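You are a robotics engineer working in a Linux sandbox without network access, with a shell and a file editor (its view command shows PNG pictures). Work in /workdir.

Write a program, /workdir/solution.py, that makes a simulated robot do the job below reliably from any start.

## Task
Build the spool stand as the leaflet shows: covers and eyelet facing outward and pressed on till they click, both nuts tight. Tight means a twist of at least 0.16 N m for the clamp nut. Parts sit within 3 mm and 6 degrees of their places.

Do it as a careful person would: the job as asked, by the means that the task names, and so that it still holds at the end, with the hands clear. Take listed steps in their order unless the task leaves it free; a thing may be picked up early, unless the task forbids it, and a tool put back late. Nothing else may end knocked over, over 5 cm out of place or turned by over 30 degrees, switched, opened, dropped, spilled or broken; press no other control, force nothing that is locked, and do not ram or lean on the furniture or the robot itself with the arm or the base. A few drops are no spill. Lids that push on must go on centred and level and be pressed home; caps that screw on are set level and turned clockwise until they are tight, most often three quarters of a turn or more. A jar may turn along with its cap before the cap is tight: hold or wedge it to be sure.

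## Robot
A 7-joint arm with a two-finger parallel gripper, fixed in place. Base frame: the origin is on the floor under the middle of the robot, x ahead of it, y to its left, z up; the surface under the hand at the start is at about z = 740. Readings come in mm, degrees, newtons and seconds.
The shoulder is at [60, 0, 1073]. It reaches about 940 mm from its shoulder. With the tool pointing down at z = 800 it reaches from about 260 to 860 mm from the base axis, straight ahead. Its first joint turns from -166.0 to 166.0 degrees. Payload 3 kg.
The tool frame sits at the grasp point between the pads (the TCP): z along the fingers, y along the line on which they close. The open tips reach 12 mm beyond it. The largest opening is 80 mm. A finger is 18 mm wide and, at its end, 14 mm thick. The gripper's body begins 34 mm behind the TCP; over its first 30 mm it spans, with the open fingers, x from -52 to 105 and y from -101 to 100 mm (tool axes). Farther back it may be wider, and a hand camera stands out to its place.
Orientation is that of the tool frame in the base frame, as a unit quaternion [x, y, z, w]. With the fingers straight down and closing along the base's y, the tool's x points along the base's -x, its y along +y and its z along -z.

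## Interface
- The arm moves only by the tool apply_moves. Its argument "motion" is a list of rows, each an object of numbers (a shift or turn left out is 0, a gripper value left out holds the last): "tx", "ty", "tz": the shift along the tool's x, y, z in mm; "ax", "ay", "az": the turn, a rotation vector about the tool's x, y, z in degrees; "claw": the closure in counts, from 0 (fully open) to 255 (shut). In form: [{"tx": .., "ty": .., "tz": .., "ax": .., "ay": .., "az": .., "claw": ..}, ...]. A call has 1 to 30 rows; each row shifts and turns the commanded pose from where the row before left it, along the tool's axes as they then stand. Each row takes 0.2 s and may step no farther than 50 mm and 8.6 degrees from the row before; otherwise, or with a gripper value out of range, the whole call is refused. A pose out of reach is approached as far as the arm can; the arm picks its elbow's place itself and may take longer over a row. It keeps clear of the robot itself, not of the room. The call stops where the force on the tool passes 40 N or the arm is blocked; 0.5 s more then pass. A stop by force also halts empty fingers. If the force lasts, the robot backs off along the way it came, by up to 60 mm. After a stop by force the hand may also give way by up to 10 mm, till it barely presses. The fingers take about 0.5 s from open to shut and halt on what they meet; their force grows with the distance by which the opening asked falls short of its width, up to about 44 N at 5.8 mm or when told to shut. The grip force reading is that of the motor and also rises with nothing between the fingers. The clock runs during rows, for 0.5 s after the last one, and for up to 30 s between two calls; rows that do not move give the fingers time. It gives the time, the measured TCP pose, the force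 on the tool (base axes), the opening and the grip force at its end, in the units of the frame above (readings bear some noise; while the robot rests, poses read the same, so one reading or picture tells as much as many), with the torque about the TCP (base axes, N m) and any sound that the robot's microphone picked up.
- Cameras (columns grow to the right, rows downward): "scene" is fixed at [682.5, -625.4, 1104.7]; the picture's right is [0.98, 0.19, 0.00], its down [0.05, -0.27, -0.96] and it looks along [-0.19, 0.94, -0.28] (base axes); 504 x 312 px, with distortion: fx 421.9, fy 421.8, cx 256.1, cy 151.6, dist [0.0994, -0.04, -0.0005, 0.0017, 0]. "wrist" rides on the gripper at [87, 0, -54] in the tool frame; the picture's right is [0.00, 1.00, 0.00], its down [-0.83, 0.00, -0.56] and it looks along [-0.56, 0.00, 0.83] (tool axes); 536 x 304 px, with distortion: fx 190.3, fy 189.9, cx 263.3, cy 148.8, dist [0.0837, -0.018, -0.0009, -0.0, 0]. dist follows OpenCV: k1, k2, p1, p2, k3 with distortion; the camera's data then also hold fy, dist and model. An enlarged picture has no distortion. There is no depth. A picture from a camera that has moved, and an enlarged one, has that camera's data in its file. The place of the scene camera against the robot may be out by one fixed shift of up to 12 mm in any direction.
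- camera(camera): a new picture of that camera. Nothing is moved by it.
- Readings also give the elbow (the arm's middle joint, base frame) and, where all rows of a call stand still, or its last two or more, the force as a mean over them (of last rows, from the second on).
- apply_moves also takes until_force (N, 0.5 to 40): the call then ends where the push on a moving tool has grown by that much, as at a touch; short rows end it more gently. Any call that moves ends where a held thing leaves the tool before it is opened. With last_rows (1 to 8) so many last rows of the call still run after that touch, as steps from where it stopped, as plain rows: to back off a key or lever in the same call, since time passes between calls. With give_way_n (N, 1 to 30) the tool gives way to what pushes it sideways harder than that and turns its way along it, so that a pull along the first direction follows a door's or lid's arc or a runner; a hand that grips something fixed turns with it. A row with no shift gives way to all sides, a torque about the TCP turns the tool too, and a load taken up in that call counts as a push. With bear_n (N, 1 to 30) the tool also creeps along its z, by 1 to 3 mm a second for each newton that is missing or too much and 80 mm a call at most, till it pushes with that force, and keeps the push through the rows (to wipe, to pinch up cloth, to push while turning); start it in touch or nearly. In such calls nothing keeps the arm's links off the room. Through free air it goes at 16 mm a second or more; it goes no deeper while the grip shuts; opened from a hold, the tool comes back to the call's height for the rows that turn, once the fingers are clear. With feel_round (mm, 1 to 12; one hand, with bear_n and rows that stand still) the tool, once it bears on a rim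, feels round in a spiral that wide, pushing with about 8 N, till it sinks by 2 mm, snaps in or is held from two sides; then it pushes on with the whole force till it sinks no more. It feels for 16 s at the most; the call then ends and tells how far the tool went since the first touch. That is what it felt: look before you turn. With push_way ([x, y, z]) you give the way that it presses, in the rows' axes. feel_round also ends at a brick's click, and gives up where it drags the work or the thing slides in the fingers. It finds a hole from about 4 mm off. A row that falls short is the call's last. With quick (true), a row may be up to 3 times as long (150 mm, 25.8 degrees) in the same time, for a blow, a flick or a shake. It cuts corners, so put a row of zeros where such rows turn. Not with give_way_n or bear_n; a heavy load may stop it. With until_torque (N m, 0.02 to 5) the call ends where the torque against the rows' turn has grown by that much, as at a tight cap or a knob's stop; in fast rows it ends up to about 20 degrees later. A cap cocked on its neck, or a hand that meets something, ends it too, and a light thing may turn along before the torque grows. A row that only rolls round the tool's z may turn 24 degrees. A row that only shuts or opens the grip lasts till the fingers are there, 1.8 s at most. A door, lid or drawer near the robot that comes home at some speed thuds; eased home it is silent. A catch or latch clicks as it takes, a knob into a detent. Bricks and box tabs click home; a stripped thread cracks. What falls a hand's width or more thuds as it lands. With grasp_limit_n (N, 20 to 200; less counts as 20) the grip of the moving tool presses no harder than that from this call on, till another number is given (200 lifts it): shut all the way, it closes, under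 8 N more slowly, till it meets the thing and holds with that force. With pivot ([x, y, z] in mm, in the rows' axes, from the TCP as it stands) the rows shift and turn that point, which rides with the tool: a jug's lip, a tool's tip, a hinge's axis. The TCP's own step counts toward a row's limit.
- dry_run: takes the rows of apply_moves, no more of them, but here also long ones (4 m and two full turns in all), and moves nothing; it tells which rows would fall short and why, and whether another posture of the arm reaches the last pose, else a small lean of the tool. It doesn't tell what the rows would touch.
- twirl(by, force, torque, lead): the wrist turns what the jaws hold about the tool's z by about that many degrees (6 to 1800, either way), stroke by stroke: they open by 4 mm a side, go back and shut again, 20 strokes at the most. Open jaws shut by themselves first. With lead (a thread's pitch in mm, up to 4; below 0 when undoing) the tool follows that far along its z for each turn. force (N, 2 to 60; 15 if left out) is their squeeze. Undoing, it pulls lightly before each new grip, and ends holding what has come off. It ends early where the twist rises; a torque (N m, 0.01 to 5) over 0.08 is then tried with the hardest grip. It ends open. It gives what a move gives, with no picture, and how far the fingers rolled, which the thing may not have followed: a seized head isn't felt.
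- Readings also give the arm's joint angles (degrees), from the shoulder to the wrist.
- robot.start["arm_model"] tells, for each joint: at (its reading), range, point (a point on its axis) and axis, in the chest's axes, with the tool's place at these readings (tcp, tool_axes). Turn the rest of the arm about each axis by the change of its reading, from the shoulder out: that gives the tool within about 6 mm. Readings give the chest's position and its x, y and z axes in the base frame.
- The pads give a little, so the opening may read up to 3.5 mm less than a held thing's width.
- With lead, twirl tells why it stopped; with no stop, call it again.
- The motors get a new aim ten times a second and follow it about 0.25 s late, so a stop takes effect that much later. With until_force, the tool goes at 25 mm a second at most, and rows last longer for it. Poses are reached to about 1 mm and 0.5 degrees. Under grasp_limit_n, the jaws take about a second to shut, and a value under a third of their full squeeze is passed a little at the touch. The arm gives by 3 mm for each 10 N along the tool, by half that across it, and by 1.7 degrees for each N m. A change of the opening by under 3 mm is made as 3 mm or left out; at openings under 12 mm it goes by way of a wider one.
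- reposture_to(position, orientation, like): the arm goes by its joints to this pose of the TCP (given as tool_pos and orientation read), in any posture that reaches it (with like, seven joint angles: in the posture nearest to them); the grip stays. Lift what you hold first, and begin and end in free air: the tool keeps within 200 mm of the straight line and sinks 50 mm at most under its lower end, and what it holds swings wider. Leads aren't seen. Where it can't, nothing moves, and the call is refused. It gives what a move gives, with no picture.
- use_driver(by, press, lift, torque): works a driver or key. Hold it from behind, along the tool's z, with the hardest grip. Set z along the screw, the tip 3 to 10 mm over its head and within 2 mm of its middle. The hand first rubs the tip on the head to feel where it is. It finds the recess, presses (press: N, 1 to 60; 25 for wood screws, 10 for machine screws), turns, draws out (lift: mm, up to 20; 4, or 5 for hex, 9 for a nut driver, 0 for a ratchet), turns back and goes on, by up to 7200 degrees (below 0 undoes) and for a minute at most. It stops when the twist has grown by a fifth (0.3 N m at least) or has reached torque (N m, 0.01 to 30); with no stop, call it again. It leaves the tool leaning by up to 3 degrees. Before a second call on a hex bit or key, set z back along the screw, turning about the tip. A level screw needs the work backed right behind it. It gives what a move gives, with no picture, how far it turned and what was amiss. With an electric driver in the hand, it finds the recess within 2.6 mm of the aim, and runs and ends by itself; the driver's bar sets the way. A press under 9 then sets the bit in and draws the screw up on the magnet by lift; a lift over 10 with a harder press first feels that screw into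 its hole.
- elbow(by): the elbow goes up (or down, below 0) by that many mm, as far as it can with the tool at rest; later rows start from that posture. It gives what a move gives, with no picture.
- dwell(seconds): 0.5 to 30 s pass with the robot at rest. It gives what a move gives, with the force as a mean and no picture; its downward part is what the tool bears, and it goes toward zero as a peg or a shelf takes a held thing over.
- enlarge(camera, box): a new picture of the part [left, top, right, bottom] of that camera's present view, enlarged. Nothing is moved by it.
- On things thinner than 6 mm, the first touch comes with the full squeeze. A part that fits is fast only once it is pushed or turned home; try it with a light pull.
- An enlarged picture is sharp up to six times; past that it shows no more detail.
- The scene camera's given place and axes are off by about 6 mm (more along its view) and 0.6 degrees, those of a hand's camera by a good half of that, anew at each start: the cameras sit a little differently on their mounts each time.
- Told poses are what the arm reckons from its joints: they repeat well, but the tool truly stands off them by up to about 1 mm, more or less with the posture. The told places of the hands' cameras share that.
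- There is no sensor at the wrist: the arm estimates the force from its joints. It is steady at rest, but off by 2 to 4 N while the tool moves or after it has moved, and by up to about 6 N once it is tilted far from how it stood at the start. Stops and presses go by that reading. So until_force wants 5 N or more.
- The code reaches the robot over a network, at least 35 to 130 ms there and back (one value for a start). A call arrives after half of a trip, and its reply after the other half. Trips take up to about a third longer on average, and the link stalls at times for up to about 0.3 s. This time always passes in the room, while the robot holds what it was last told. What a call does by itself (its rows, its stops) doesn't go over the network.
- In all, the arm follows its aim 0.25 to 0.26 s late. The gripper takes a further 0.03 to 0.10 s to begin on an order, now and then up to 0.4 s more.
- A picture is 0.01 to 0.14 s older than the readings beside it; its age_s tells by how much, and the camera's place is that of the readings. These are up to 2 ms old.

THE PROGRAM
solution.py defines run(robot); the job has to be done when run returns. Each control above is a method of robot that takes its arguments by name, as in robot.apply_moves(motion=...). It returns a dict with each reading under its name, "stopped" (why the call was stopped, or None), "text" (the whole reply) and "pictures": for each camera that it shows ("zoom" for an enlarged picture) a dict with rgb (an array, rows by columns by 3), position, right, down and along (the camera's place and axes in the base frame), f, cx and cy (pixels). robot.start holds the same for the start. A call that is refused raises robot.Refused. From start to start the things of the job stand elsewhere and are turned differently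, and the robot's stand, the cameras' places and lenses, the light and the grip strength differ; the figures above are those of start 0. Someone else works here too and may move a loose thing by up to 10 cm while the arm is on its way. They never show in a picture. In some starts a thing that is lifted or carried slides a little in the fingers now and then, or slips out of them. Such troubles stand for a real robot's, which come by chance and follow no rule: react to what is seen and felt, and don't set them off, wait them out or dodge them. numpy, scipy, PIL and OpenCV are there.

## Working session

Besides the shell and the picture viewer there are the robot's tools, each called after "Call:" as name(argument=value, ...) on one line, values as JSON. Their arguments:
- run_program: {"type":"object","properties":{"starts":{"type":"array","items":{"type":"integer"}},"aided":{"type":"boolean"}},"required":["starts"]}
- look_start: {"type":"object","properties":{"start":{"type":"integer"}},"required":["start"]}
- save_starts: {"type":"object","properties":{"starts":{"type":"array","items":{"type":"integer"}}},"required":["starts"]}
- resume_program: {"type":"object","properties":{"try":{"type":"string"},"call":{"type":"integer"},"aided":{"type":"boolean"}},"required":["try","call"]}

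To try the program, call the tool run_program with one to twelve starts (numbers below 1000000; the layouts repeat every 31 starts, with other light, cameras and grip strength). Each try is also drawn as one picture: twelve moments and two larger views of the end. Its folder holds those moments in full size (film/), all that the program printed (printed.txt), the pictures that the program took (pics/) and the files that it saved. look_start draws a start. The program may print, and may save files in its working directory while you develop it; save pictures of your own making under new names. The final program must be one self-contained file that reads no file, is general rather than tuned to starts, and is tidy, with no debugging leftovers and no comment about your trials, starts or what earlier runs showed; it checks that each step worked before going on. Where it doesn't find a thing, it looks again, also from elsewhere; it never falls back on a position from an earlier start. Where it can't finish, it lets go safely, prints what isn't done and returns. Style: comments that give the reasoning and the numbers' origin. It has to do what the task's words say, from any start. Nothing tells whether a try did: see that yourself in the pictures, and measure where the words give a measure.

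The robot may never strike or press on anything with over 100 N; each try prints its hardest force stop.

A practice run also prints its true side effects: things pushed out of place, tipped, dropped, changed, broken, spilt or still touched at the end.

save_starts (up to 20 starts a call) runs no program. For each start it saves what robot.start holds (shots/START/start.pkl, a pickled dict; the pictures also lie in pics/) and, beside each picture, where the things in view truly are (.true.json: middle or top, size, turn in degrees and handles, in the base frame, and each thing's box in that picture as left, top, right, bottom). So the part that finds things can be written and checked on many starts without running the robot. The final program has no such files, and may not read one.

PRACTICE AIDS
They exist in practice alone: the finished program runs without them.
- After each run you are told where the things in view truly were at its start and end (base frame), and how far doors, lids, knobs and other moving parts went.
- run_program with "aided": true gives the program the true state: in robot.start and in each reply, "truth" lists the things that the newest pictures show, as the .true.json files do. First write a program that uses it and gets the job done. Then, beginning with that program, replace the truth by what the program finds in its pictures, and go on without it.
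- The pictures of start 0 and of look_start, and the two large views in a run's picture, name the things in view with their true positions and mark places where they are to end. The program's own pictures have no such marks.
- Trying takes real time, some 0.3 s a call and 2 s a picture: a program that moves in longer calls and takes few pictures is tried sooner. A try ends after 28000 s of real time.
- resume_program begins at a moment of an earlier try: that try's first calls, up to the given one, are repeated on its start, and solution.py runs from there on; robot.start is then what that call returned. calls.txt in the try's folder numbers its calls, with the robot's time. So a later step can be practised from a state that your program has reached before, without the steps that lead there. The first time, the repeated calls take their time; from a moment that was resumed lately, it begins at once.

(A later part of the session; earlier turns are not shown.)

```bash
cd /workdir/dev; cat i_hand.py; cat t_state.py
```

```text
from h_cell import *  # build:drop


# ---------------------------------------------------------------- picking up and setting down

GIVE = 0.4    # mm by which the arm gives for each newton, measured by pressing on a board


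class Hand(Cell):
    """Takes parts, carries them and sets them down, and gets out again when that goes wrong."""

    def __init__(self, robot):
        super().__init__(robot)
        self.way_out = []    # the places that lead out of the tight place the fingers are in
        self.push = 0

    def planner(self, part=None):
        return Planner(self.arm.reach, self.heights(part), self.rests, self.boards)

    # ---- careful moves

    def approach(self, goal, way, legs):
        """Comes to goal along way, halting at these distances before it.

        Joints that keep turning one way lag evenly, so each leg makes up for the one before.
        """
        self.way_out.insert(0, self.arm.place)
        for left in legs:
            self.move([shifted(goal, -left * way)], step=4, until_force=9)

    def creep(self, goal, way, limit, step=1.2, slack=np.inf):
        """Goes along way to goal, or till the push reaches limit. Returns how far is left.

        The force is only read at rest, since it is off by up to 4 N while the arm moves.
        A push from the side shifts the aim, so that a part in a bore isn't strained. A part
        that bears on a rim with more than slack to go is rubbed round in widening circles.
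        """
        arm, aim = self.arm, goal[:3, 3].copy()
        arm.nudge(0.5 * way, still=3)
        zero, push, radii = arm.force, 0, [0.7, 1.0, 1.3, 1.7, 2.2]
        for _ in range(50):
            left = (aim - arm.place) @ way
            miss = aim - arm.place - left * way
            if left > slack and push > 2.8 and radii:
                LOG('   wiggle', round(left, 1), round(push, 1))  # build:dev
                self.rub(way, radii.pop(0), max(0, push - 3.5) * 0.25)
            elif left < 0.3 or push > limit:
                break
            else:
                arm.nudge(min(step, left + 0.3) * way + 0.3 * miss, still=3)
            self.check_hold()
            push = (zero - arm.force) @ way
            aside = arm.force - zero + push * way
            if np.linalg.norm(aside) > 1.8:
                aim += 0.07 * aside
            TRACE('   .', round((aim - arm.place) @ way, 1), miss.round(1), round(push, 1), aside.round(1))  # build:dev
        self.carry()
        self.push = push
        return (aim - arm.place) @ way

    def rub(self, way, radius, back=0.0):
        arm = self.arm
        ring = circle((0, 0, 0), radius, 10) @ axes(x=np.cross(way, arm.pose[:3, 1]), z=way).T
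        arm.follow([shifted(arm.pose, p - back * way) for p in [0 * way, *ring, ring[0], 0 * way]],
                   still=3)

    def ease(self, way):
        """Takes off all but 1 N of the push. Across the tool the arm gives half as much."""
        if self.push > 1.5:
            give = GIVE * (0.5 + 0.5 * abs(way @ self.arm.pose[:3, 2]))
            self.arm.nudge(-way * (self.push - 1) * give, still=1)
        self.carry()

    def get_out(self):
        """Goes back the way it came, giving up a leg on which something holds it."""
        for place in self.way_out:
            self.arm.nudge(place - self.arm.place, step=5, until_force=12)
        self.way_out = []
        self.carry()

    # ---- holding

    def check_hold(self):
        if self.held and not self.grasp.fits(self.arm.opening):
            raise Setback(f"the {self.held.kind.name} has slipped")

    def pick(self, part, T, grasp):
        """Takes a part as it lies at T, unless a last look shows that it needs a new plan."""
        arm = self.arm
        self.travel(stand_off(T @ grasp.tool), min(80, grasp.opening + 14))
        # One that has fallen behind something is taken where it was seen from above.
        if not (self.locate(part) or self.is_hidden(part) or self.locate(part, 22)):
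            self.phantoms += [part.middle] * bool(part.views)
            return self.forget(part)
        part.pose = min(part.kind.twins(part.pose), key=lambda P: swing(P, T))
        if np.linalg.norm(part.middle - apply(T, part.shape.middle)) > 5 or swing(part.pose, T) > 12:
            return
        if part.kind.round and abs(T[2, 2]) > 0.7:
            spin = signed_angle(part.pose[:3, 0], T[:3, 0], part.pose[:3, 2])
            part.pose = part.pose @ pose(turn(Z, spin))
        if np.isinf(self.planner(part).cost(part.pose[None], grasp, slack=1.5, risk=0)[0]):
            return
        tool = part.pose @ grasp.tool
        part.views, part.perch = [], part.pose
        part.shunned.append(grasp)
        self.move([shifted(tool, 8 * Z - 18 * tool[:3, 2])], step=8, opening=grasp.opening)
        self.approach(tool, tool[:3, 2], (19, 15, 11, 5, 0))
        if np.linalg.norm(arm.place - tool[:3, 3]) > 1.3:
            self.move([tool], step=4, until_force=9)
        if np.linalg.norm(arm.place - tool[:3, 3]) > 1.8:
            raise Setback(f"the fingers met something at the {part.kind.name}")
        slip = inverse(tool) @ arm.pose
        arm.jaws(0)
        LOG('  grip', round(arm.opening - grasp.width, 1), arm.reply['grasp_force'], slip[:3, 3].round(2), rotation_vector(slip[:3, :3]).round(1), arm.force, arm.joints)  # build:dev
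        if not grasp.known and arm.opening > 3:
            grasp.width = arm.opening + 1
        if not grasp.fits(arm.opening):
            arm.jaws(max(grasp.opening, arm.opening + 5))
            # After two misses the part is looked for anew, and a likeness here counts for less.
            if len(part.shunned) > 1:
                self.phantoms.append(part.middle)
                self.forget(part)
            raise Setback(f"the fingers missed the {part.kind.name}")
        # The pads set the part square and midway between them; the rest of the error stays.
        slip = pose(turn(Y, rotation_vector(slip[:3, :3])[1]), slip[:3, 3] * (1, 0, 1))
        self.held, self.grasp = part, grasp.slid(grasp.tool @ slip)
        self.way_out = []
        part.shunned.pop()
        self.move([shifted(arm.pose, 10 * Z)], step=4)
        self.move([shifted(arm.pose, 20 * Z)], still=1)
        self.check_hold()

    def inspect(self):
        """Finds how the held part really lies in the fingers."""
        self.check_hold()
        part, tool = self.held, self.arm.pose
        view = self.close_up(apply(part.pose, part.shape.hull), 7)
        view.screens += [s for s in self.screens(part) if s[0] is not BASE and s[1][2, 3] < tool[2, 3]
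                         and np.linalg.norm(s[1][:3, 3] - tool[:3, 3]) < 90]
        KEEP('inspect', view, kind=part.kind.name, T=part.pose, tool=tool, opening=self.arm.opening)  # build:dev
        T, quality = in_fingers(part.shape, part.pose, tool, view)
        SHOW('inspect', view, [(part.shape, T)])  # build:dev
        if quality < 0.3:
            self.grasp.known = False
            raise Setback(f"can't make out the {part.kind.name} in the hand")
        self.grasp = self.grasp.slid(inverse(right_way_round(part.kind, T, view)) @ tool)
        self.carry()

    def let_go(self):
        """Opens just enough, waits for a round part to stop rocking, and draws the fingers back."""
        arm, opening = self.arm, self.grasp.opening
        self.carry()
        self.held = self.grasp = None
        arm.send([{"claw": arm.counts(opening)}] + [{"tz": 0}] * 5, grasp_limit_n=200)
        back = arm.place - 20 * arm.pose[:3, 2]
        self.way_out = [back, back + 25 * Z]
        self.get_out()

    def put_down(self, target):
        part = self.held
        self.travel(shifted(target @ self.grasp.tool, 28 * Z))
        part.perch = target
        self.inspect()
        if np.isinf(self.planner(part).cost(target[None], self.grasp, slack=1.5)[0]):
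            LOG('  spot no longer suits')  # build:dev
            return
        tool = target @ self.grasp.tool
        self.approach(tool, -Z, (8, 2.5))
        self.creep(shifted(tool, -4 * Z), -Z, 2, 0.9)
        self.ease(-Z)
        LOG('  put', (part.pose[:3, 3] - target[:3, 3]).round(2), rotation_vector(part.pose[:3, :3] @ target[:3, :3].T).round(1), self.arm.joints)  # build:dev
        self.let_go()
        part.pose = shifted(target, (part.pose[:3, 3] - target[:3, 3]) * (1, 1, 0))

    def put_away(self):
        """Lowers the held part onto a board by feel, however it lies in the fingers."""
        part, meant = self.held, self.grasp.slid(self.grasp.intended)
        tool = self.planner(part).any_spot(part.kind, meant, part.pose) @ meant.tool
        # A part that has swung round between the pads hangs lower by up to half its length.
        self.travel(shifted(tool, (15 + part.shape.radius) * Z))
        self.grasp.width = self.arm.opening + 1
        self.creep(shifted(tool, -1 * Z), -Z, 2, 1 + part.shape.radius / 50)
        self.ease(-Z)
        self.let_go()
        self.forget(part)

    def fetch(self, kind, goals):
        """Ends holding a part of the kind in a way that lets it be built in at one of the goals."""
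        if self.held and not (self.held.kind is kind and self.grasp.known):
            self.put_away()
        part = self.held
        for _ in range(12):
            if part not in self.parts:
                if kind in self.last_seen or not self.loose(kind):
                    self.search(kind)
                if not self.loose(kind):
                    raise Setback(f"no {kind.name} in sight")
                # First one that hasn't been seen since it left the fingers, else the nearest.
                part = min(self.loose(kind), key=lambda p: (
                    len(p.shunned), bool(p.views), np.linalg.norm(p.middle - goals[0][:3, 3])))
            try:
                T, grasp, onward = self.planner(part).plan(kind, part.pose, goals, part.shunned, self.grasp)
            except Setback:
                # The part may lie otherwise than it seemed to.
                if self.held:
                    self.grasp.known = False
                else:
                    self.forget(part)
                raise
            LOG(' plan', kind.name, 'w', grasp.width, 'tcp', grasp.tool[:3, 3].round(1), 'z', grasp.tool[:3, 2].round(2), 'cam', (T @ grasp.tool)[2, 0].round(2), 'to', None if onward is None else (onward[:3, 3].round(), onward[2, :3].round()))  # build:dev
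            if not self.held:
                self.pick(part, T, grasp)
            if self.held and onward is None:
                return part
            if self.held and self.grasp.known:
                self.put_down(onward)
            elif self.held:
                self.put_away()
        raise Setback(f"no good hold on the {kind.name}")

    def loose(self, kind):
        return [p for p in self.parts if p.kind is kind and p.seat is None]

    def recover(self):
        """After a setback: notes a part that has left the fingers, and gets them clear.

        If the hand was stopped by something, that may have been moved, so it looks there.
        """
        bumped, place = self.bumped, self.arm.place
        if self.held and self.arm.opening < 2:
            self.carry()
            part, self.held, self.grasp = self.held, None, None
            # One that was lost just over its perch most likely lies there; the next pick looks.
            if np.linalg.norm(part.middle - apply(part.perch, part.shape.middle)) < 45:
                part.pose = part.perch
            else:
                self.forget(part)
        elif self.held and not self.grasp.fits(self.arm.opening):
            self.grasp.known = False
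        elif not self.held and self.arm.opening > 2 and self.arm.reply["grasp_force"] > 5:
            self.arm.jaws(self.arm.opening + 7)
        self.get_out()
        self.bumped = False
        if bumped and self.parts:
            self.glance(place)
import sys,pickle,zlib,types,glob,time
import numpy as np
sys.path.insert(0,'/workdir/dev')
import z_dev
from j_job import *
import d_arm,e_find,h_cell,i_hand,j_job
np.set_printoptions(suppress=True,linewidth=200,precision=2)
class R:
    class Refused(Exception): pass
def load(run,call=None):
    if call is None: call=max(int(f.split('_')[-1][:-4]) for f in glob.glob(f'/workdir/runs/{run}/state_*.bin'))
    S=pickle.loads(zlib.decompress(open(f'/workdir/runs/{run}/state_{call}.bin','rb').read()))
    r=R(); r.start=S['start']; c=Builder(r); KIND={k.name:k for k in KINDS}
    for n in 'mount grey boards base leaflet camera lens frame'.split(): setattr(c,n,S[n])
    c.fixed=Heights(S['fixed'].astype(np.float32)); c.rests=Heights(S['rests'].astype(np.float32))
    for n,T,seat in S['parts']:
        c.parts.append(Part(KIND[n],T)); c.parts[-1].seat=seat
    for s,(i,done) in zip(c.seats,S['seats']): s.part,s.done=None if i is None else c.parts[i],done
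    return c
def drawmap(c,out='/workdir/pics/a.png',extra=None):
    h=np.maximum(c.heights().z,c.rests.z)
    im=cv2.applyColorMap(np.clip((h-740)*4,0,255).astype(np.uint8),cv2.COLORMAP_TURBO)
    im=im[100:620,350:900][::-1,::-1]
    cv2.imwrite(out,cv2.resize(im,None,fx=1.6,fy=1.6,interpolation=cv2.INTER_NEAREST))
import json,functools
from PIL import Image
@functools.lru_cache(None)
def shots(run):
    calls=[int(l.split()[0]) for l in open(f'/workdir/runs/{run}/calls.txt') if 'enlarge' in l]
    fs=sorted(glob.glob(f'/workdir/runs/{run}/pics/*_zoom.png'),key=lambda f:int(f.split('/')[-1].split('_')[0]))
    return dict(zip(calls,fs))
def shot(run,call,c,opening=80):
    f=shots(run)[call]; d=json.load(open(f[:-3]+'json')); d['rgb']=np.array(Image.open(f).convert('RGB'))
    v=View(d,c.mount); v.tool=v.told@inverse(c.camera); v.add_screen(fingers(opening),v.tool,1.2); v.call=call
    return v
def mosaic(ims,cols=3,w=600,out='/tmp/m.png'):
    h=round(w*ims[0].shape[0]/ims[0].shape[1]); ims=[cv2.resize(i,(w,h),interpolation=cv2.INTER_AREA) for i in ims]
    while len(ims)%cols: ims.append(ims[0]*0)
    cv2.imwrite(out,np.vstack([np.hstack(ims[i:i+cols]) for i in range(0,len(ims),cols)])[...,::-1])
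```

```bash
cd /workdir/dev; cat j_job.py k_run.py
```

```text
from i_hand import *  # build:drop


# ---------------------------------------------------------------- the leaflet's steps

PLAY = 2.5    # degrees by which a rail or the guide can tip either way in its socket


class Seat:
    """A place in the stand.

    host: the seat of the part that carries it, or None on the base. local: the part's pose there.
    way, depth: the direction in the part's frame along which it goes in, and how far.
    short: how far before the seat it halts under a light push. finish: what then makes it fast.
    """

    def __init__(self, kind, host, local, way, depth, short=0.0, finish=None):
        self.kind = next(k for k in KINDS if k.name == kind)
        self.host, self.local, self.way, self.depth = host, local, way, depth
        self.short, self.finish = short, finish
        self.part, self.done, self.misses = None, False, 0


class Builder(Hand):
    def __init__(self, robot):
        super().__init__(robot)
        sides = (1, -1)
        rails = [Seat("rail", None, pose(axes(y=Z, z=s * X), (s * 21.4, 0, PLATE)), -Y, 12)
                 for s in sides]
        # The pads are wider than a bearing and meet the rail just before it does.
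        bearings = [Seat("bearing", rail, pose(p=(s * PIN_X, PIN_Y, 5.15)), -Z, 12.85, 1.5)
                    for rail in rails for s in sides]
        # A cover is squeezed near its middle, where the rail is thick enough to back it.
        press_cover = functools.partial(self.squeeze, point=(15, 27, 9.3), thick=18.5)
        covers = [Seat("cover", rail, pose(p=(0, 12.4, 13.25)), -Z, 4.75, 1.5, press_cover)
                  for rail in rails]
        bar = Seat("bar", None, pose(p=SHOULDER * Z), -Z, STUD_TOP - SHOULDER)
        # The thread takes when a nut is 6 mm above the bar.
        nuts = [Seat("nut", None, pose(p=(s * POST_X, 0, SHOULDER + 8)), -Z, 12, 6, self.tighten)
                for s in sides]
        guide = Seat("guide", None, pose(axes(y=Z, z=-Y), (0, SOCKET_Y + 5, PLATE)), -Y, 12)
        press_eyelet = functools.partial(self.squeeze, point=(0, 48, 9.2), thick=19)
        eyelet = Seat("eyelet", guide, pose(p=(0, 45, 2.9)), -Z, 7.1, 1.5, press_eyelet)
        self.seats = rails + bearings + covers + [bar] + nuts + [guide, eyelet]
        self.leeway = 40    # mm that the base may be slid, well within the 5 cm that the task allows
        # A picture on which a fit breaks down is a setback like any other.
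        self.troubles = Setback, robot.Refused, cv2.error, ValueError, IndexError

    def build(self):
        """Fills the seats in the leaflet's order, going back to any that a part has left."""
        setbacks = collections.Counter()
        while seat := next((s for s in self.seats if not s.done), None):
            step = seat if self.surveyed else "survey"
            try:
                if step is seat:
                    MARK(self, seat)  # build:dev
                    self.fill(seat)
                else:
                    self.survey()
            except self.troubles:
                LOG('SETBACK', repr(__import__('sys').exc_info()[1]) if isinstance(__import__('sys').exc_info()[1], Setback) else 'BUG ' + __import__('traceback').format_exc()[-900:])  # build:dev
                setbacks[step] += 1
                if setbacks[step] == (10 if step is seat else 3):
                    raise
                with contextlib.suppress(*self.troubles):
                    self.recover()

    def withdraw(self):
        """Sets down whatever is still held, and lifts the hand clear."""
        def set_down():
            if self.held:
                self.put_away()

        def last_resort():
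            if self.held:
                self.arm.nudge((TABLE - self.arm.place[2]) * Z, step=5, until_force=6)
                self.let_go()

        def lift():
            self.arm.nudge(max(0, TABLE + 160 - self.arm.place[2]) * Z, step=20)

        self.bumped = False
        for step in (self.recover, set_down, self.get_out, last_resort, lift):
            with contextlib.suppress(*self.troubles):
                step()

    def fill(self, seat):
        if not self.held and not any(s.part for s in self.seats):
            self.draw_base_near()
        if seat.part is None:
            if seat.kind.name == "cover" and not self.held:
                # Once the cover has clicked on there is no getting at the bearings.
                self.confirm([s for s in self.seats if s.host is seat.host and s.done])
            self.insert(seat)
        if seat.finish:
            seat.finish(seat)
        self.confirm([seat])
        seat.done = True

    def draw_base_near(self):
        """Slides the base by its near post, if the arm could hardly reach over the far one."""
        arm = self.arm
        posts = np.array([self.base @ pose(DOWN, (s * POST_X, 0, 26)) for s in (1, -1)])
        spare = arm.reach.posture(posts)[0]
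        if spare.min() > 25 or self.leeway < 5:
            return
        way = level(arm.reach.shoulder - posts[spare.argmin(), :3, 3])
        tools = np.array([posts[spare.argmax()] @ pose(turn(Z, a)) for a in (0, 180)])
        hold = inverse(self.base) @ tools[self.planner().hand_cost(tools).argmin()]
        self.travel(shifted(self.base @ hold, 55 * Z), 24)
        self.locate_base(self.base[:3, 3])
        self.approach(self.base @ hold, -Z, (24, 0))
        arm.jaws(0)
        before = arm.place
        # It slides at about 8 N.
        arm.nudge(way * min(self.leeway, 38 - spare.min()), step=4, until_force=25)
        self.leeway -= np.linalg.norm(arm.place - before)
        self.place_base(shifted(self.base, (arm.place - before) * (1, 1, 0)))
        arm.jaws(24)
        self.way_out = [arm.place + 50 * Z]
        self.get_out()
        self.find_base_again()

    # ---- where things belong

    def home(self, seat, lean=0.0):
        """The part's pose in its seat, with the rail or guide that carries it leaning inward."""
        return (self.leaning(seat.host, lean) if seat.host else self.base) @ seat.local

    def leaning(self, seat, lean):
        """A rail or guide tipped inward in its socket, about the middle of its foot."""
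        T = seat.part.pose
        return turned(T, turn(-T[:3, 0], lean - np.degrees(np.arcsin(T[2, 2]))), apply(T, 5 * Y))

    def locate_host(self, seat):
        """Looks at the base, and at the rail or guide, which have play in their sockets."""
        view = self.locate_base(self.home(seat)[:3, 3])
        if seat.host:
            part = seat.host.part
            T, quality = best_fit(part.shape, [self.leaning(seat.host, a) for a in (-PLAY, 0, PLAY)],
                                  [view], (0.4, 0.15, 0.7, 1.5, 0.5, 0.3), (1.5, 1, 0.7, 0.5),
                                  self.screens(part), part.pose[:3, :3])
            LOG('  host', round(quality, 2), (apply(inverse(part.pose) @ T, seat.local[:3, 3]) - seat.local[:3, 3]).round(2), rotation_vector((inverse(self.home(seat.host)) @ T)[:3, :3]).round(1))  # build:dev
            SHOW('host', view, [(part.shape, T), (BASE, self.base)], self.screens(part))  # build:dev
            KEEP('host', view, kind=part.kind.name, T=T, base=self.base, tool=self.arm.pose, opening=self.arm.opening)  # build:dev
            if quality < 0.3:
                seat.host.done = False
                raise Setback(f"the {part.kind.name} isn't in its place")
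            part.pose, part.seat = T, inverse(self.base) @ T
        return view

    def confirm(self, seats):
        """Looks whether these parts, all on one side, are in their seats; in doubt, from elsewhere."""
        if self.held:
            self.put_away()
        middle = np.mean([apply(self.home(s), s.kind.shape.middle) for s in seats], axis=0)
        # An end of the bar or a nut shows from any side, the others best from outside.
        faced = seats[0].kind.built_up is Y
        out = self.home(seats[0])[:3, 2] if faced else -middle
        asides = np.arange(-80, 81, 20) if faced else np.arange(-180, 180, 20)
        tools = np.array([pose(upright(heading(-out) + a), (*middle[:2], TABLE + 100)) for a in asides])
        cost = (self.planner().hand_cost(tools) + faced * (asides / 50) ** 2
                + [swing(T, self.arm.pose) / 200 for T in tools])
        for _ in range(2):
            self.travel(tools[cost.argmin()], 80)
            cost += 20 * (abs(wrap(asides - asides[cost.argmin()])) < 40)
            self.locate_host(seats[0])
            # A bearing that is still on its pin gets pushed home by the cover.
            astray = {seat: off for seat in seats
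                      if (off := self.sight(seat)) > (7 if seat.kind.name == "bearing" else 2.5)}
            if not (seats := list(astray)):
                return
        for seat, off in astray.items():
            seat.done = False
            if np.isinf(off) or not seat.finish:
                self.vacate(seat)
        raise Setback(f"the {seats[0].kind.name} isn't in its seat")

    def sight(self, seat):
        """How far a part is seen to be from its seat; infinite if it isn't seen at all."""
        part, shape = seat.part, seat.kind.shape
        home = seat.host.part.pose @ seat.local if seat.host else self.home(seat)
        way = home[:3, :3] @ seat.way
        view = self.close_up(apply(home, shape.hull), 10)
        fits = [fit(shape, shifted(home, -out * way), [view], (0.5, 0.5, 0.5, 1.5, 1, 1),
                    (1.5, 1, 0.7, 0.5), self.screens(part), home[:3, :3])
                for out in np.arange(0, seat.depth, 2)]
        offs = [np.linalg.norm(apply(T, shape.middle) - apply(home, shape.middle)) for T, _ in fits]
        # The arm has felt it go in, so a place farther out has to fit clearly better.
        best = np.argmax([quality - 0.12 * (off > 2.5) for (_, quality), off in zip(fits, offs)])
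        T, quality = fits[best]
        LOG('  confirm', seat.kind.name, round(quality, 2), (apply(inverse(home) @ T, shape.middle) - shape.middle).round(1), rotation_vector((inverse(home) @ T)[:3, :3]).round(1))  # build:dev
        SHOW('confirm', view, [(shape, T)], self.screens(part))  # build:dev
        KEEP('confirm', view, kind=part.kind.name, T=T, home=home, tool=self.arm.pose, opening=self.arm.opening)  # build:dev
        # A rail is dark, and so are its shadows, which leaves few of its edges to be found.
        if quality < (0.3 if shape is RAIL else 0.4):
            return np.inf
        part.pose, part.seat = T, inverse(self.base) @ T
        return offs[best]

    def vacate(self, seat):
        for other in self.seats:
            if other.part and other.host is seat:
                self.vacate(other)
        self.forget(seat.part)
        seat.part, seat.done = None, False

    # ---- building in

    def insert(self, seat):
        """Fetches a part, slides it in as far as it goes under a light push, and lets go."""
        arm, kind = self.arm, seat.kind
        spins = [pose(turn(Z, a)) for a in range(0, 360, 15 if kind.name == "nut" else 360)]
        goals = self.home(seat) @ np.array(spins)
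        part = self.fetch(kind, goals)
        spin = spins[self.planner(part).hand_cost(goals @ self.grasp.tool, 2).argmin()]
        way = self.home(seat)[:3, :3] @ seat.way
        self.travel(shifted(self.home(seat) @ spin @ self.grasp.tool, 42 * Z - (seat.depth + 4) * way))
        self.inspect()
        if not self.grasp.final:
            raise Setback(f"the {kind.name} has slid in the fingers")
        self.locate_host(seat)
        # A rail tips a little before its socket holds it, so its parts come at that lean.
        home = self.home(seat, 0 if kind.name == "eyelet" else PLAY)
        tool, way = home @ spin @ self.grasp.tool, home[:3, :3] @ seat.way
        self.approach(shifted(tool, -(seat.depth + 4) * way), -Z, (12, 3, 0))
        arm.settle(shifted(tool, -(seat.depth + 3) * way), 0.4)
        self.way_out.insert(0, arm.place)
        LOG('  before', ((arm.place - tool[:3, 3]) @ tool[:3, :3]).round(2), rotation_vector(arm.pose[:3, :3] @ tool[:3, :3].T).round(2), arm.joints)  # build:dev
        enter = self.plug_in if kind.name == "eyelet" else self.slide_on if seat.host else self.lower_in
        if not enter(seat, tool, way):
            seat.misses += 1
            # A second miss suggests that the part doesn't lie in the fingers as it seems to.
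            self.grasp.known = seat.misses % 2 == 1
            raise Setback(f"the {kind.name} didn't go in")
        self.let_go()
        seat.part = part
        part.pose = shifted(self.home(seat), -seat.short * way)
        part.seat = inverse(self.base) @ part.pose

    def lower_in(self, seat, tool, way):
        """Lowers the held part into a socket or over a stud; whether it got there."""
        left = self.creep(shifted(tool, 3 * way), way, 4, slack=3 + seat.short + 2) - 3
        LOG('  left', round(left, 2), round(self.push, 1))  # build:dev
        self.ease(way)
        return left < seat.short + 2.5

    def slide_on(self, seat, tool, way):
        """Slides the held part onto a rail; whether it got there.

        The rail leans away under the lightest push. It is let back upright before the fingers
        open, or it would spring back and throw the part off.
        """
        arm, height = self.arm, self.held.middle[2] - TABLE - PLATE - 5
        across = np.cross(way, Z)
        for aside in (0 * Z, -Z, Z, across, -across):
            aim = shifted(tool, 0.9 * aside)
            if aside.any():
                self.line_up(seat, aim, way)
            left = self.creep(shifted(aim, 1.5 * way), way, 3.5) - 1.5
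            # What the tool has gone beyond the part's halt, the rail has leaned.
            felt = PLAY + np.degrees((seat.short - left) / height)
            seen, gap = self.gap(seat)
            LOG('  left', round(left, 2), round(self.push, 1), 'felt', round(felt, 1), 'seen', round(seen, 1), 'gap', round(gap, 1))  # build:dev
            # A bearing that is more than half on stays there, and the cover takes it home.
            if gap < (4.5 if seat.kind.name == "bearing" else seat.short + 1.7):
                back = height * np.radians(np.clip(max(felt, seen) - 1, 0, 9))
                arm.settle(shifted(arm.pose, -back * way), 0.4)
                self.carry()
                LOG('  eased', np.round(self.gap(seat), 1), self.arm.force)  # build:dev
                return True
        return False

    def plug_in(self, seat, tool, way):
        """Slides the held eyelet into the guide as far as its catch; whether it got there.

        It fits so closely that the guide keeps whatever lean the eyelet has, and would throw it
        out on springing back. So it goes in level, and is let go with the guide drawn upright.
        """
        arm, height = self.arm, self.held.middle[2] - TABLE - PLATE - 5
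        across = np.cross(way, Z)
        # Too high it merely lifts the guide a little, too low it jams, so the aim errs upward.
        for aside in (0 * Z, Z, -Z, across, -across):
            aim = shifted(tool, 0.6 * Z + 0.8 * aside)
            self.line_up(seat, aim, way)
            left = self.creep(shifted(aim, (height * np.radians(PLAY) - 0.3) * way), way, 3)
            LOG('  left', round(left, 2), round(self.push, 1), aside.round(1))  # build:dev
            if left < seat.short:
                arm.settle(shifted(aim, -(seat.short + 0.2) * way - Z), 0.3)
                self.carry()
                # Squashed pads would flick it as they part, so the grip is slackened first.
                arm.send([{"claw": 255}] + [{"tz": 0}] * 4, grasp_limit_n=20)
                arm.send([{"claw": arm.counts(arm.opening + 3.2)}] + [{"tz": 0}] * 3)
                return True
        return False

    def line_up(self, seat, aim, way):
        """Draws the held part straight back out, and sets it before aim."""
        start = shifted(aim, -(seat.depth + 2) * way)
        self.arm.nudge((start[:3, 3] - self.arm.place) @ way * way, step=2)
        self.arm.settle(start, 0.4)

    def gap(self, seat):
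        """How far the rail leans inward, and how far the held part is from home on it."""
        host = seat.host.part
        view = self.close_up(np.vstack([apply(p.pose, p.shape.hull) for p in (host, self.held)]))
        starts = [self.leaning(seat.host, a) for a in range(-2, 15, 2)]
        T = best_fit(host.shape, starts, [view], (0.3, 0.15, 0.4, 1.2, 0.7, 0.3), (1, 0.7, 0.5),
                     self.screens(host), host.pose[:3, :3])[0]
        SHOW('gap', view, [(host.shape, T), (self.held.shape, self.held.pose)], self.screens(host))  # build:dev
        middle = apply(inverse(T @ seat.local), self.held.middle) - seat.kind.shape.middle
        return np.degrees(np.arcsin(T[2, 2])), middle[2]

    def squeeze(self, seat, point, thick):
        """Presses a push fit home between the jaws: the stand is too light to push against.

        point: the TCP in the frame of the rail or guide. thick: the two together, once home.
        """
        def tools():
            T = seat.host.part.pose
            # Where the leaflet is near, the hand has to lean away from it a little.
            return np.array([pose(turn(T[:3, 0], -lean) @ axes(y=s * level(T[:3, 2]), z=-Z), apply(T, point))
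                             for lean in (0, 5, 10) for s in (1, -1)])

        arm = self.arm
        cost = self.planner().hand_cost(tools(), 1) + np.repeat((0, 5, 10), 2)
        if np.isinf(cost).all():
            raise Setback(f"no room to press the {seat.kind.name} on")
        self.travel(shifted(tools()[cost.argmin()], 50 * Z), thick + 16)
        self.locate_host(seat)
        self.approach(tools()[cost.argmin()], -Z, (10, 0))
        clicks = arm.clicks
        for opening in (thick + 7, thick + 3.5, thick, 0):
            squeezed = arm.jaws(opening)
            LOG('  squeeze', opening, arm.opening, arm.reply['grasp_force'], arm.force, arm.clicks)  # build:dev
        for opening in (thick + 4, thick + 12):
            arm.jaws(opening)
        self.get_out()
        if squeezed < thick - 3:
            self.vacate(seat)
            raise Setback(f"the {seat.kind.name} has fallen off")
        # With no click, it must have clicked already: the catch holds it 1.4 mm farther out.
        if arm.clicks == clicks and squeezed > thick + 0.6:
            raise Setback(f"the {seat.kind.name} didn't click")

    def tighten(self, seat):
        """Screws a nut down till the twist has thrice risen to 0.2 N m, a quarter over what is asked.

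        The reading is rough, so a last stroke follows in which the pads slip on the knurl under
        the hardest grip. That takes 0.2 to 0.3 N m, too little to harm the thread.
        """
        arm = self.arm
        # The tips stay 5 mm over the bar, and so clear the cover's slope as they come round.
        place = self.home(seat)[:3, 3] + (TIP + 5) * Z
        tools = np.array([pose(upright(-yaw), place) for yaw in range(0, 360, 5)])
        tools = tools[np.argsort(arm.reach.posture(tools)[3])]
        free = ndimage.label(self.planner(seat.part).hand_cost(tools) < 14)[0]
        arc = tools[free == np.bincount(free, minlength=2)[1:].argmax() + 1][1:-1]
        # A twirl may swing either way from where it begins, so that is the middle of the free arc.
        stroke = min(5 * (len(arc) // 2), 150)
        if stroke < 30:
            raise Setback("no room to turn the nut")
        self.travel(shifted(arc[len(arc) // 2], 25 * Z), 30)
        self.locate_base(place)
        start = pose(arc[len(arc) // 2][:3, :3], self.home(seat)[:3, 3] + (TIP + 5) * Z)
        self.approach(start, -Z, (8, 0))
        stops = 0
        # The nut needs five and a half turns; after nine, only slipping pads can be the reason.
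        for _ in range(9 * 360 // stroke):
            arm.settle(start, 0.5)
            if not 19 < arm.jaws(0) < 26:
                arm.jaws(32)
                self.vacate(seat)
                raise Setback("the nut isn't on its stud")
            # Its own sideways pull has centred the fingers on the nut.
            start[:2, 3] += 0.5 * (arm.place - start[:3, 3])[:2]
            if stops == 3:
                break
            arm.read(self.robot.twirl(by=stroke, force=15, torque=0.2, lead=1))
            stops += "twist" in str(arm.reply["stopped"])
            LOG('  twirl', stroke, arm.reply.get('fingers rolled'), arm.reply.get('strokes'), stops, arm.opening, arm.force, arm.place, arm.joints)  # build:dev
            arm.jaws(31)
            self.move(arm.sweep(arm.pose, start))
        arm.jaws(0)
        arm.send([{"az": 6.0}] * (min(stroke, 60) // 6) + [{"tz": 0}] * 2)
        LOG('  slip', arm.torque, arm.reply['grasp_force'])  # build:dev
        arm.jaws(31)
        self.get_out()
from j_job import *  # build:drop


def run(robot):
    builder = Builder(robot)
    try:
        builder.build()
    except Exception as trouble:
        print(f"Giving up: {trouble}")
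    builder.withdraw()
    left = [seat.kind.name for seat in builder.seats if not seat.done]
    print("Not built in: " + ", ".join(left) if left else "The spool stand is built.")
```

```bash
cd /workdir/dev; cat c_view.py; cat f_kinds.py
```

```text
from a_geom import *  # build:drop


# ---------------------------------------------------------------- pictures

class View:
    """A picture without distortion. mount: the camera's true pose in its told frame."""

    def __init__(self, picture, mount=np.eye(4)):
        self.rgb = picture["rgb"]
        self.f = picture["f"]
        self.centre = np.array([picture["cx"], picture["cy"]])
        R = np.column_stack([picture["right"], picture["down"], picture["along"]])
        self.told = pose(Rotation.from_matrix(R).as_matrix(), picture["position"])
        self.pose = self.told @ mount
        self.size = np.array(self.rgb.shape[1::-1])
        # The logarithm lifts the edges of black parts to the level of those of bright ones.
        # A shadow then changes all colours alike, so changes of tint are made to count more.
        tone = cv2.GaussianBlur(np.log(self.rgb.astype(np.float32) + 25) * 90, (0, 0), 0.8)
        grey = tone.mean(2, keepdims=True)
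        self.tone = grey + 2.5 * (tone - grey)
        self.screens = []
        self.open = np.ones(self.rgb.shape[:2], np.uint8)

    def add_screen(self, shape, T, grow):
        """Notes a thing that stands in front of whatever is looked for."""
        self.screens.append((shape, T, grow))
        for corners in shape.corners:
            outline = cv2.convexHull(self.project(apply(T, corners)).round().astype(np.int32))
            cv2.fillConvexPoly(self.open, outline, 0)
            width = 2 * grow * self.scale(apply(T, corners).mean(0))
            cv2.polylines(self.open, [outline], True, 0, int(np.clip(width, 1, 60)))

    def scale(self, point):
        return self.f / max(apply(inverse(self.pose), point)[2], 1)

    @property
    def eye(self):
        return self.pose[:3, 3]

    def project(self, points):
        local = apply(inverse(self.pose), points)
        return self.centre + self.f * local[..., :2] / np.maximum(local[..., 2:], 1)

    def inside(self, pixels, border=0):
        return ((pixels >= border) & (pixels <= self.size - 1 - border)).all(-1)

    def on_plane(self, pixels, z):
        rays = np.insert((np.asarray(pixels, float) - self.centre) / self.f, 2, 1, axis=-1)
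        rays = rays @ self.pose[:3, :3].T
        return self.eye + rays * (z - self.eye[2]) / rays[..., 2:]

    def sample(self, image, pixels):
        pixels = pixels.astype(np.float32)
        return cv2.remap(image, pixels[..., 0], pixels[..., 1], cv2.INTER_LINEAR,
                         borderMode=cv2.BORDER_REPLICATE)

    def visible_edges(self, shape, T, screens=()):
        """The shape's edge points that should show, and the edges' normals in the picture."""
        local, along = shape.edges(apply(inverse(T), self.eye))
        points = apply(T, local)
        pixels = self.project(points)
        run = self.project(apply(T, local + 0.1 * along)) - pixels
        scale = self.f / np.linalg.norm(points - self.eye, axis=1)
        keep = self.inside(pixels, 3) & (np.linalg.norm(run, axis=1) > 0.03 * scale)
        for other, place, grow in list(screens) + self.screens:
            if keep.any():
                back = inverse(place)
                keep[keep] = ~other.hides(apply(back, self.eye), apply(back, points[keep]), grow)
        return local[keep], pixels[keep], unit(run[keep]) @ np.array([[0, 1], [-1, 0]])

    def find_edges(self, pixels, normals, reach):
        """For each point, the offset along its normal to the likeliest edge, and its contrast."""
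        n = int(np.ceil(reach)) + 2
        steps = np.arange(-n, n + 1)
        line = pixels[:, None] + steps[:, None] * normals[:, None]
        aside = 1.5 * normals[:, None, ::-1] * (1, -1)
        profile = sum(self.sample(self.tone, line + k * aside) for k in (-1, 0, 1)) / 3
        slope = np.linalg.norm(profile[:, 2:] - profile[:, :-2], axis=2) / 2
        before, here, after = slope[:, :-2], slope[:, 1:-1], slope[:, 2:]
        peak = (here >= before) & (here > after)
        offset = steps[2:-2] + 0.5 * (before - after) / np.minimum(before - 2 * here + after, -1e-6)
        merit = peak * here / (here + 12) * np.exp(-(np.where(peak, offset, 0) / reach) ** 2)
        best = np.arange(len(pixels)), merit.argmax(1)
        return np.where(peak, offset, 0)[best], (here * peak)[best]

    def edge_field(self, blur):
        """Per pixel: twice the edges' direction as a vector of up to 1, and 1 where it is seen."""
        gx, gy = (cv2.Sobel(self.tone, cv2.CV_32F, k, 1 - k) / 8 for k in (1, 0))
        xx, yy, xy = (gx * gx).sum(2), (gy * gy).sum(2), (gx * gy).sum(2)
        field = np.dstack([yy - xx, -2 * xy]) / (xx + yy + 40)[..., None] * self.open[..., None]
        return np.dstack([cv2.GaussianBlur(field, (0, 0), blur), self.open]).astype(np.float32)

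    def gradient(self, points, normals):
        """How far each point's image moves along its normal as the point moves (px per mm)."""
        local = apply(inverse(self.pose), points)
        depth = local[:, 2:]
        back = -(normals * local[:, :2]).sum(1, keepdims=True) / depth
        return (self.f / depth * np.hstack([normals, back])) @ self.pose[:3, :3].T


def scan(shape, rests, shifts, views, step, toll=0):
    """Tries each of the poses rests at each of the shifts, which lie step apart and cost toll.

    Returns the best place for each pose, those first whose edges the views bear out best.
    """
    fields = [v.edge_field(max(1, 0.5 * step * v.scale(rests[0][:3, 3]))) for v in views]
    found = []
    for T in rests:
        total, seen, count = np.zeros(len(shifts)), np.zeros(len(shifts)), 0
        for view, field in zip(views, fields):
            local, along = shape.edges(apply(inverse(T), view.eye - shifts.mean(0)))
            if not len(local):
                continue
            some = np.linspace(0, len(local) - 1, min(len(local), 90)).astype(int)
            points = apply(T, local[some]) + shifts[:, None]
            pixels = view.project(points)
            run = unit(view.project(points + along[some] @ T[:3, :3].T) - pixels + 1e-9)
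            twice = np.dstack([run[..., 0] ** 2 - run[..., 1] ** 2, 2 * run[..., 0] * run[..., 1]])
            here = view.sample(field, pixels) * view.inside(pixels)[..., None]
            total += (here[..., :2] * twice).sum((1, 2))
            seen += here[..., 2].sum(1)
            count += len(some)
        score = total / (seen + 0.2 * max(count, 1)) - toll
        found.append((score.max(), shifted(T, shifts[score.argmax()])))
    return [T for _, T in sorted(found, key=lambda f: -f[0])]


def grid(reach, step, R=np.eye(3)):
    """Level shifts, out to reach along the x and y of R."""
    x, y = (np.arange(-(r // step), r // step + 1) * step for r in np.broadcast_to(reach, 2))
    return box(x, y, (0,)) @ R.T


def fit(shape, start, views, sigma, reaches=(3, 2, 1.2, 0.7, 0.5), screens=(), frame=np.eye(3)):
    """Moves the shape from start until its edges lie on those in the views.

    sigma: how far start may be off (mm along, then degrees about, the axes of frame).
    reaches: how far edges are sought in each round (mm).
    Returns the pose and the share of the edges that were found where the pose puts them.
    """
    both = np.kron(np.eye(2), frame)
    prior = both @ np.diag((np.asarray(sigma, float) * np.repeat([1, np.pi / 180], 3)) ** -2) @ both.T
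    T, moved = start, np.zeros(6)
    for reach in reaches:
        centre = apply(T, shape.middle)
        normal, pull = prior.copy(), -prior @ moved
        for view in views:
            points, slope, miss, weight, _ = measure(view, shape, T, reach, screens)
            # In any picture all edges may seem 0.12 mm too far out or in, which isn't depth.
            swell = (slope * (points - centre)).sum(1, keepdims=True) / shape.radius
            rows = np.hstack([slope, np.cross(points - centre, slope), miss[:, None], swell])
            sums = rows.T @ (rows * weight[:, None])
            sums -= np.outer(sums[7], sums[7]) / (sums[7, 7] + 0.12 ** -2)
            normal += sums[:6, :6]
            pull += sums[:6, 6]
        step = np.linalg.solve(normal, pull)
        moved += step
        T = shifted(turned(T, Rotation.from_rotvec(step[3:]).as_matrix(), centre), step[:3])
    return T, match(shape, T, views, screens)


def measure(view, shape, T, reach, screens=()):
    """Edge points, how their misses change with position, the misses (mm), weights and hits."""
    local, pixels, normals = view.visible_edges(shape, T, screens)
    points = apply(T, local)
    if len(points) < 6:
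        return points[:0], points[:0], np.zeros(0), np.zeros(0), np.zeros(0, bool)
    scale = view.f / np.median(apply(inverse(view.pose), points)[:, 2])
    width = max(2.0, reach * scale)
    offset, contrast = view.find_edges(pixels, normals, width)
    # Neighbouring points share the model's errors, so each counts as good to 0.4 mm only.
    error = max(0.4, 0.7 / scale)
    weight = (contrast > 2.5) * contrast / (contrast + 8) / (1 + (offset / (0.35 * width)) ** 2)
    hits = (contrast > 2.5) & (abs(offset) < max(0.9, 0.3 * scale))
    return points, view.gradient(points, normals) / scale, offset / scale, weight / error ** 2, hits


def match(shape, T, views, screens=()):
    hits = np.concatenate([measure(v, shape, T, 0.5, screens)[4] for v in views])
    return hits.mean() if len(hits) >= 20 else 0.0
from b_shapes import *  # build:drop


# ---------------------------------------------------------------- parts and ways to hold them

class Grasp:
    """The tool's pose in the part's frame, the width held, and the gap for each finger.

    play: for a grasp with which the part can be built in, how far the pads may be off before
    they are in the way. It is 0 for any other.
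    """

    def __init__(self, tool, width, gap, weakness=0.0, play=0.0):
        self.tool, self.width, self.gap = tool, width, gap
        self.weakness, self.play, self.final = weakness, play, play > 0
        self.opening = min(80, round(width + 2 * gap, 1))
        self.intended, self.known = tool, True

    def fits(self, opening):
        """The pads give by up to 3.5 mm."""
        return -4 < opening - self.width < 2

    def slid(self, tool):
        """This grasp as it has turned out."""
        grasp = Grasp(tool, self.width, self.gap, self.weakness, self.play)
        grasp.intended, grasp.known = self.intended, self.known
        grasp.final = (np.linalg.norm((tool - self.intended)[:3, 3]) < self.play
                       and swing(tool, self.intended) < 7)
        return grasp


class Grip:
    """Two opposite faces of a part, on a raster of half millimetres across the closing line.

    middle: a point midway between them. enough: the mm2 of contact that give a good hold.
    """

    PAD = np.array([(s * x, z) for x, z in PAD_OUTLINE for s in (-1, 1)])

    def __init__(self, shape, axis, middle, width, gap, enough):
        self.shape, self.axis, self.width, self.gap, self.enough = shape, axis, width, gap, enough
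        top = Y if axis is Z else Z
        self.plane = np.array([np.cross(axis, top), top])
        self.cells = box(*[np.arange(-90, 91) / 2] * 2, (0,))[:, 1::-1]
        self.points = middle + self.cells @ self.plane

        def solid(at):
            return (shape.distance(self.points + at * axis) < 0).astype(np.float32)

        self.faces = [solid(s * (width / 2 - 0.35)) for s in (-1, 1)]
        self.blocked = np.max([solid(s * (width / 2 + d)) for s in (-1, 1)
                               for d in np.linspace(0.6, gap + FINGER, 6)], axis=0)

    def leaning(self, angle):
        return axes(y=self.axis, z=turn(self.axis, angle) @ -self.plane[1])

    def hold(self, R):
        """For the TCP at each point, the share of a good hold; 0 where the fingers can't get in."""
        def overlap(raster, outline):
            kernel = np.zeros((141, 141), np.float32)
            corners = outline @ R[:, ::2].T @ self.plane.T
            cv2.fillConvexPoly(kernel, cv2.convexHull((corners * 2 + 70.5).astype(np.int32)), 1)
            return cv2.filter2D(raster.reshape(181, 181), -1, kernel,
                                borderType=cv2.BORDER_CONSTANT).ravel() / 4

        way_in = np.vstack([self.PAD + 1.1 * unit(self.PAD), [(-11, -32), (11, -32)]])
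        free = overlap(self.blocked, way_in) < 0.1
        free &= self.points @ R[:, 2] - (self.shape.hull @ R[:, 2]).min() < 31
        return free * np.minimum(*(overlap(face, self.PAD) for face in self.faces)) / self.enough

    def weakness(self, hold):
        return 3 * np.maximum(0, 1 - hold) + 0.8 * (self.gap < 2) + 10 / self.enough

    def best(self, ups):
        """For each lean that suits one of these ways of resting, the grasps with the best hold."""
        for angle in range(0, 360, 3):
            R = self.leaning(angle)
            suited = [up for up in ups if abs(up @ self.axis) < 0.2 and -R[:, 2] @ up > 0.44]
            # Only a grasp that serves for two ways of resting needs a finely chosen lean.
            if not suited or len(suited) == 1 and angle % 15:
                continue
            hold = self.hold(R)
            tips = np.array([self.points @ up + (self.PAD @ R[:, ::2].T @ up).min()
                             - (self.shape.hull @ up).min() for up in suited])
            astray = np.linalg.norm(self.cells + 6 * self.plane @ R[:, 2], axis=1)
            merit = np.minimum(hold, 1) + 0.015 * tips.sum(0) - 0.001 * astray ** 2
            chosen = {np.where(ok, merit, -99).argmax() for floor in (-2.5, 1.3, 3)
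                      if (ok := (hold > 0.45) & (tips.min(0) > floor)).any()}
            for i in sorted(chosen):
                yield Grasp(pose(R, self.points[i]), self.width, self.gap, self.weakness(hold[i]))

    def every(self):
        """The width and gap, tool poses 10 degrees and 2 mm apart that get any hold, and their weakness."""
        tools, weakness = [], []
        for R in map(self.leaning, range(0, 360, 10)):
            hold = self.hold(R)
            some = np.flatnonzero((hold > 0.3) & (self.cells % 2 == 0).all(1))
            tools += [pose(R @ flip, self.points[i]) for flip in (np.eye(3), turn(Z, 180)) for i in some]
            # Far from its middle, the part's weight turns it in the fingers.
            far = np.linalg.norm(self.points[some] + 6 * R[:, 2] - self.shape.middle, axis=1)
            weakness += 2 * list(self.weakness(hold[some]) + far / 25)
        return self.width, self.gap, np.array(tools), np.array(weakness)


class Kind:
    """What the parts of one kind have in common.

    ups: the directions of the part that can be on top when it rests; the first is the usual one.
    grips: the pairs of faces that it is held by, as Grip takes them.
    finals: (axis, TCP, width, gap, play) of the grasps from above with which it is built in.
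    rest: the height of the rest that the boards have for it.
    holes: where both faces have one outline, the rims that only one shows, and the plate's middle.
    askew, spares: further directions that can be on top after a fall, and further grips for then.
    """

    def __init__(self, name, shape, count, ups, grips, finals, built_up=Y, round=False,
                 reversible=False, rest=0.0, holes=None, askew=(), spares=()):
        self.name, self.shape, self.count, self.ups = name, shape, count, unit(ups)
        self.grips, self.finals, self.built_up = grips, finals, built_up
        self.round, self.reversible, self.rest, self.holes = round, reversible, rest, holes
        self.lies, self.spares = unit([*ups, *askew]), spares

    def resting(self, up, yaw, place):
        """The pose of a part that has its own direction up on top, and its foot at place."""
        R = turn(Z, yaw) @ axes(y=np.cross(up, Z if abs(up[0]) > 0.7 else X), z=up).T
        return pose(R, place - np.r_[(R @ self.shape.middle)[:2], (self.shape.hull @ up).min()])

    def twins(self, T):
        """The poses that can't be told from T. A round part on its side has its y on top."""
        poses = [T]
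        if self.round and abs(T[2, 2]) > 0.7:
            poses = [T @ pose(turn(Z, a)) for a in range(0, 360, 15)]
        elif self.round:
            poses = [pose(axes(x=np.cross(Z, T[:3, 2]), z=T[:3, 2]), T[:3, 3])]
        if self.reversible:
            poses += [P @ turned(np.eye(4), turn(Y, 180), self.shape.middle) for P in poses]
        return poses

    def patch_sides(self):
        """Ranges for the short and the long side of the patch that the part makes in a picture."""
        thin, wide, long = np.sort(np.ptp(self.shape.hull, axis=0))
        least = 3 if self.name == "bearing" else 3 + 0.5 * (wide if self.round else thin)
        return (least, 1.3 * wide + 8), (0.6 * long, 1.2 * long + 12)

    def grasps(self):
        found = [Grasp(pose(axes(y=axis, z=-self.built_up), point), width, gap, play=play)
                 for axis, point, width, gap, play in self.finals]
        found += [grasp for grip in self.grips for grasp in Grip(self.shape, *grip).best(self.ups)]
        return found + [Grasp(g.tool @ pose(turn(Z, 180)), g.width, g.gap, g.weakness, g.play)
                        for g in found]

    def all_holds(self):
        return [Grip(self.shape, *grip).every() for grip in self.grips + list(self.spares)]


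# The notch takes one finger with 1.2 mm to spare on each side. Nothing else on a cover can be
# gripped lengthwise, as a quarter turn about its length needs.
NOTCH = (8.6 + 57) / 2, 57 - 8.6, 1.3
KINDS = [
    Kind("rail", RAIL, 2, [Z, Y, (0, 0.13, -1)],
         [(X, (0, 6, 8), 60, 4, 70)]
         + [(X, (s * NOTCH[0], 29, 2.4), *NOTCH[1:], 30) for s in (-1, 1)]
         + [(Y, (x, 12.05, 9), 23.7, 4, 70) for x in (-20, 0, 20)]
         + [(Y, (x, 30.05, 2.4), 35.3, 4, 50) for x in (-48, 48)],
         # A pad right over the notch, which is as wide as it is, would wedge in it.
         [(Z, (x, 27.5, 6.65), 13.3, 3.5, 3) for x in (-6, 6)],
         spares=[(Z, (0, 18, 6.65), 13.3, 3.5, 70)] + [(Z, (x, 30, 2.4), 4.8, 4, 70) for x in (-45, 45)]),
    Kind("bearing", BEARING, 4, [Z, Y], [(X, (0, 0, 3.5), 21.8, 3, 34), (Z, (0, 0, 3.5), 6.5, 4, 60)],
         [(X, (0, 6.5, 7), 21.8, 2.5, 2.5)], round=True, reversible=True, rest=3.5),
    Kind("cover", COVER, 2, [Z, Y, -Z],
         [(X, (s * NOTCH[0], 17, 2.5), *NOTCH[1:], 32) for s in (-1, 1)]
         + [(Y, (x, 17.65, 2.5), 35.3, 4, 60) for x in (-42, 42)],
         [(X, (s * NOTCH[0], 27, 2.5), *NOTCH[1:], 3.5) for s in (-1, 1)],
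         rest=8, holes=(COVER_HOLES, 2.5),
         spares=[(Z, (x, 17, thick / 2), thick, 4, 70) for x in (-42, 42) for thick in (5, 7.5)]),
    Kind("bar", BAR, 1, [Z], [(Y, (0, 0, 4), 15.8, 4, 90)], [(Y, (0, 0, 13.4), 15.8, 4, 3)],
         built_up=Z, reversible=True, rest=6, spares=[(Z, (0, 0, 4), 8, 4, 90)]),
    Kind("nut", NUT, 2, [Z, Y, -Z], [(X, (0, 0, 8), 23.5, 4, 45), (Z, (0, 0, 6.5), 13, 4, 40)],
         [(X, (0, 0, 16.4), 23.5, 4, 3)], built_up=Z, round=True),
    Kind("guide", GUIDE, 1, [Z, Y, -Z, (1, 0.03, 0), (-1, 0.03, 0)],
         [(X, (0, 24, 5), 21.8, 4, 80), (X, (0, 45, 5), 23.8, 4, 42), (Y, (0, 28.6, 5), 56.6, 4, 42),
          (Z, (0, 28, 5), 9.8, 4, 90)],
         [(X, (0, 48, 5), 23.8, 4, 3), (Z, (0, 46, 5), 9.8, 4, 3)], holes=(GUIDE_MOUTH, 5)),
    Kind("eyelet", EYELET, 1, [Z, Y, -Z],
         [(X, (0, 0, 11.5), 15.9, 3.5, 32), (Z, (0, 0, 8.05), 15.5, 4, 40)],
         [(X, (0, 6.3, 16.8), 15.9, 3, 2.5)], round=True, askew=[(0, 1, 0.4)])]
```

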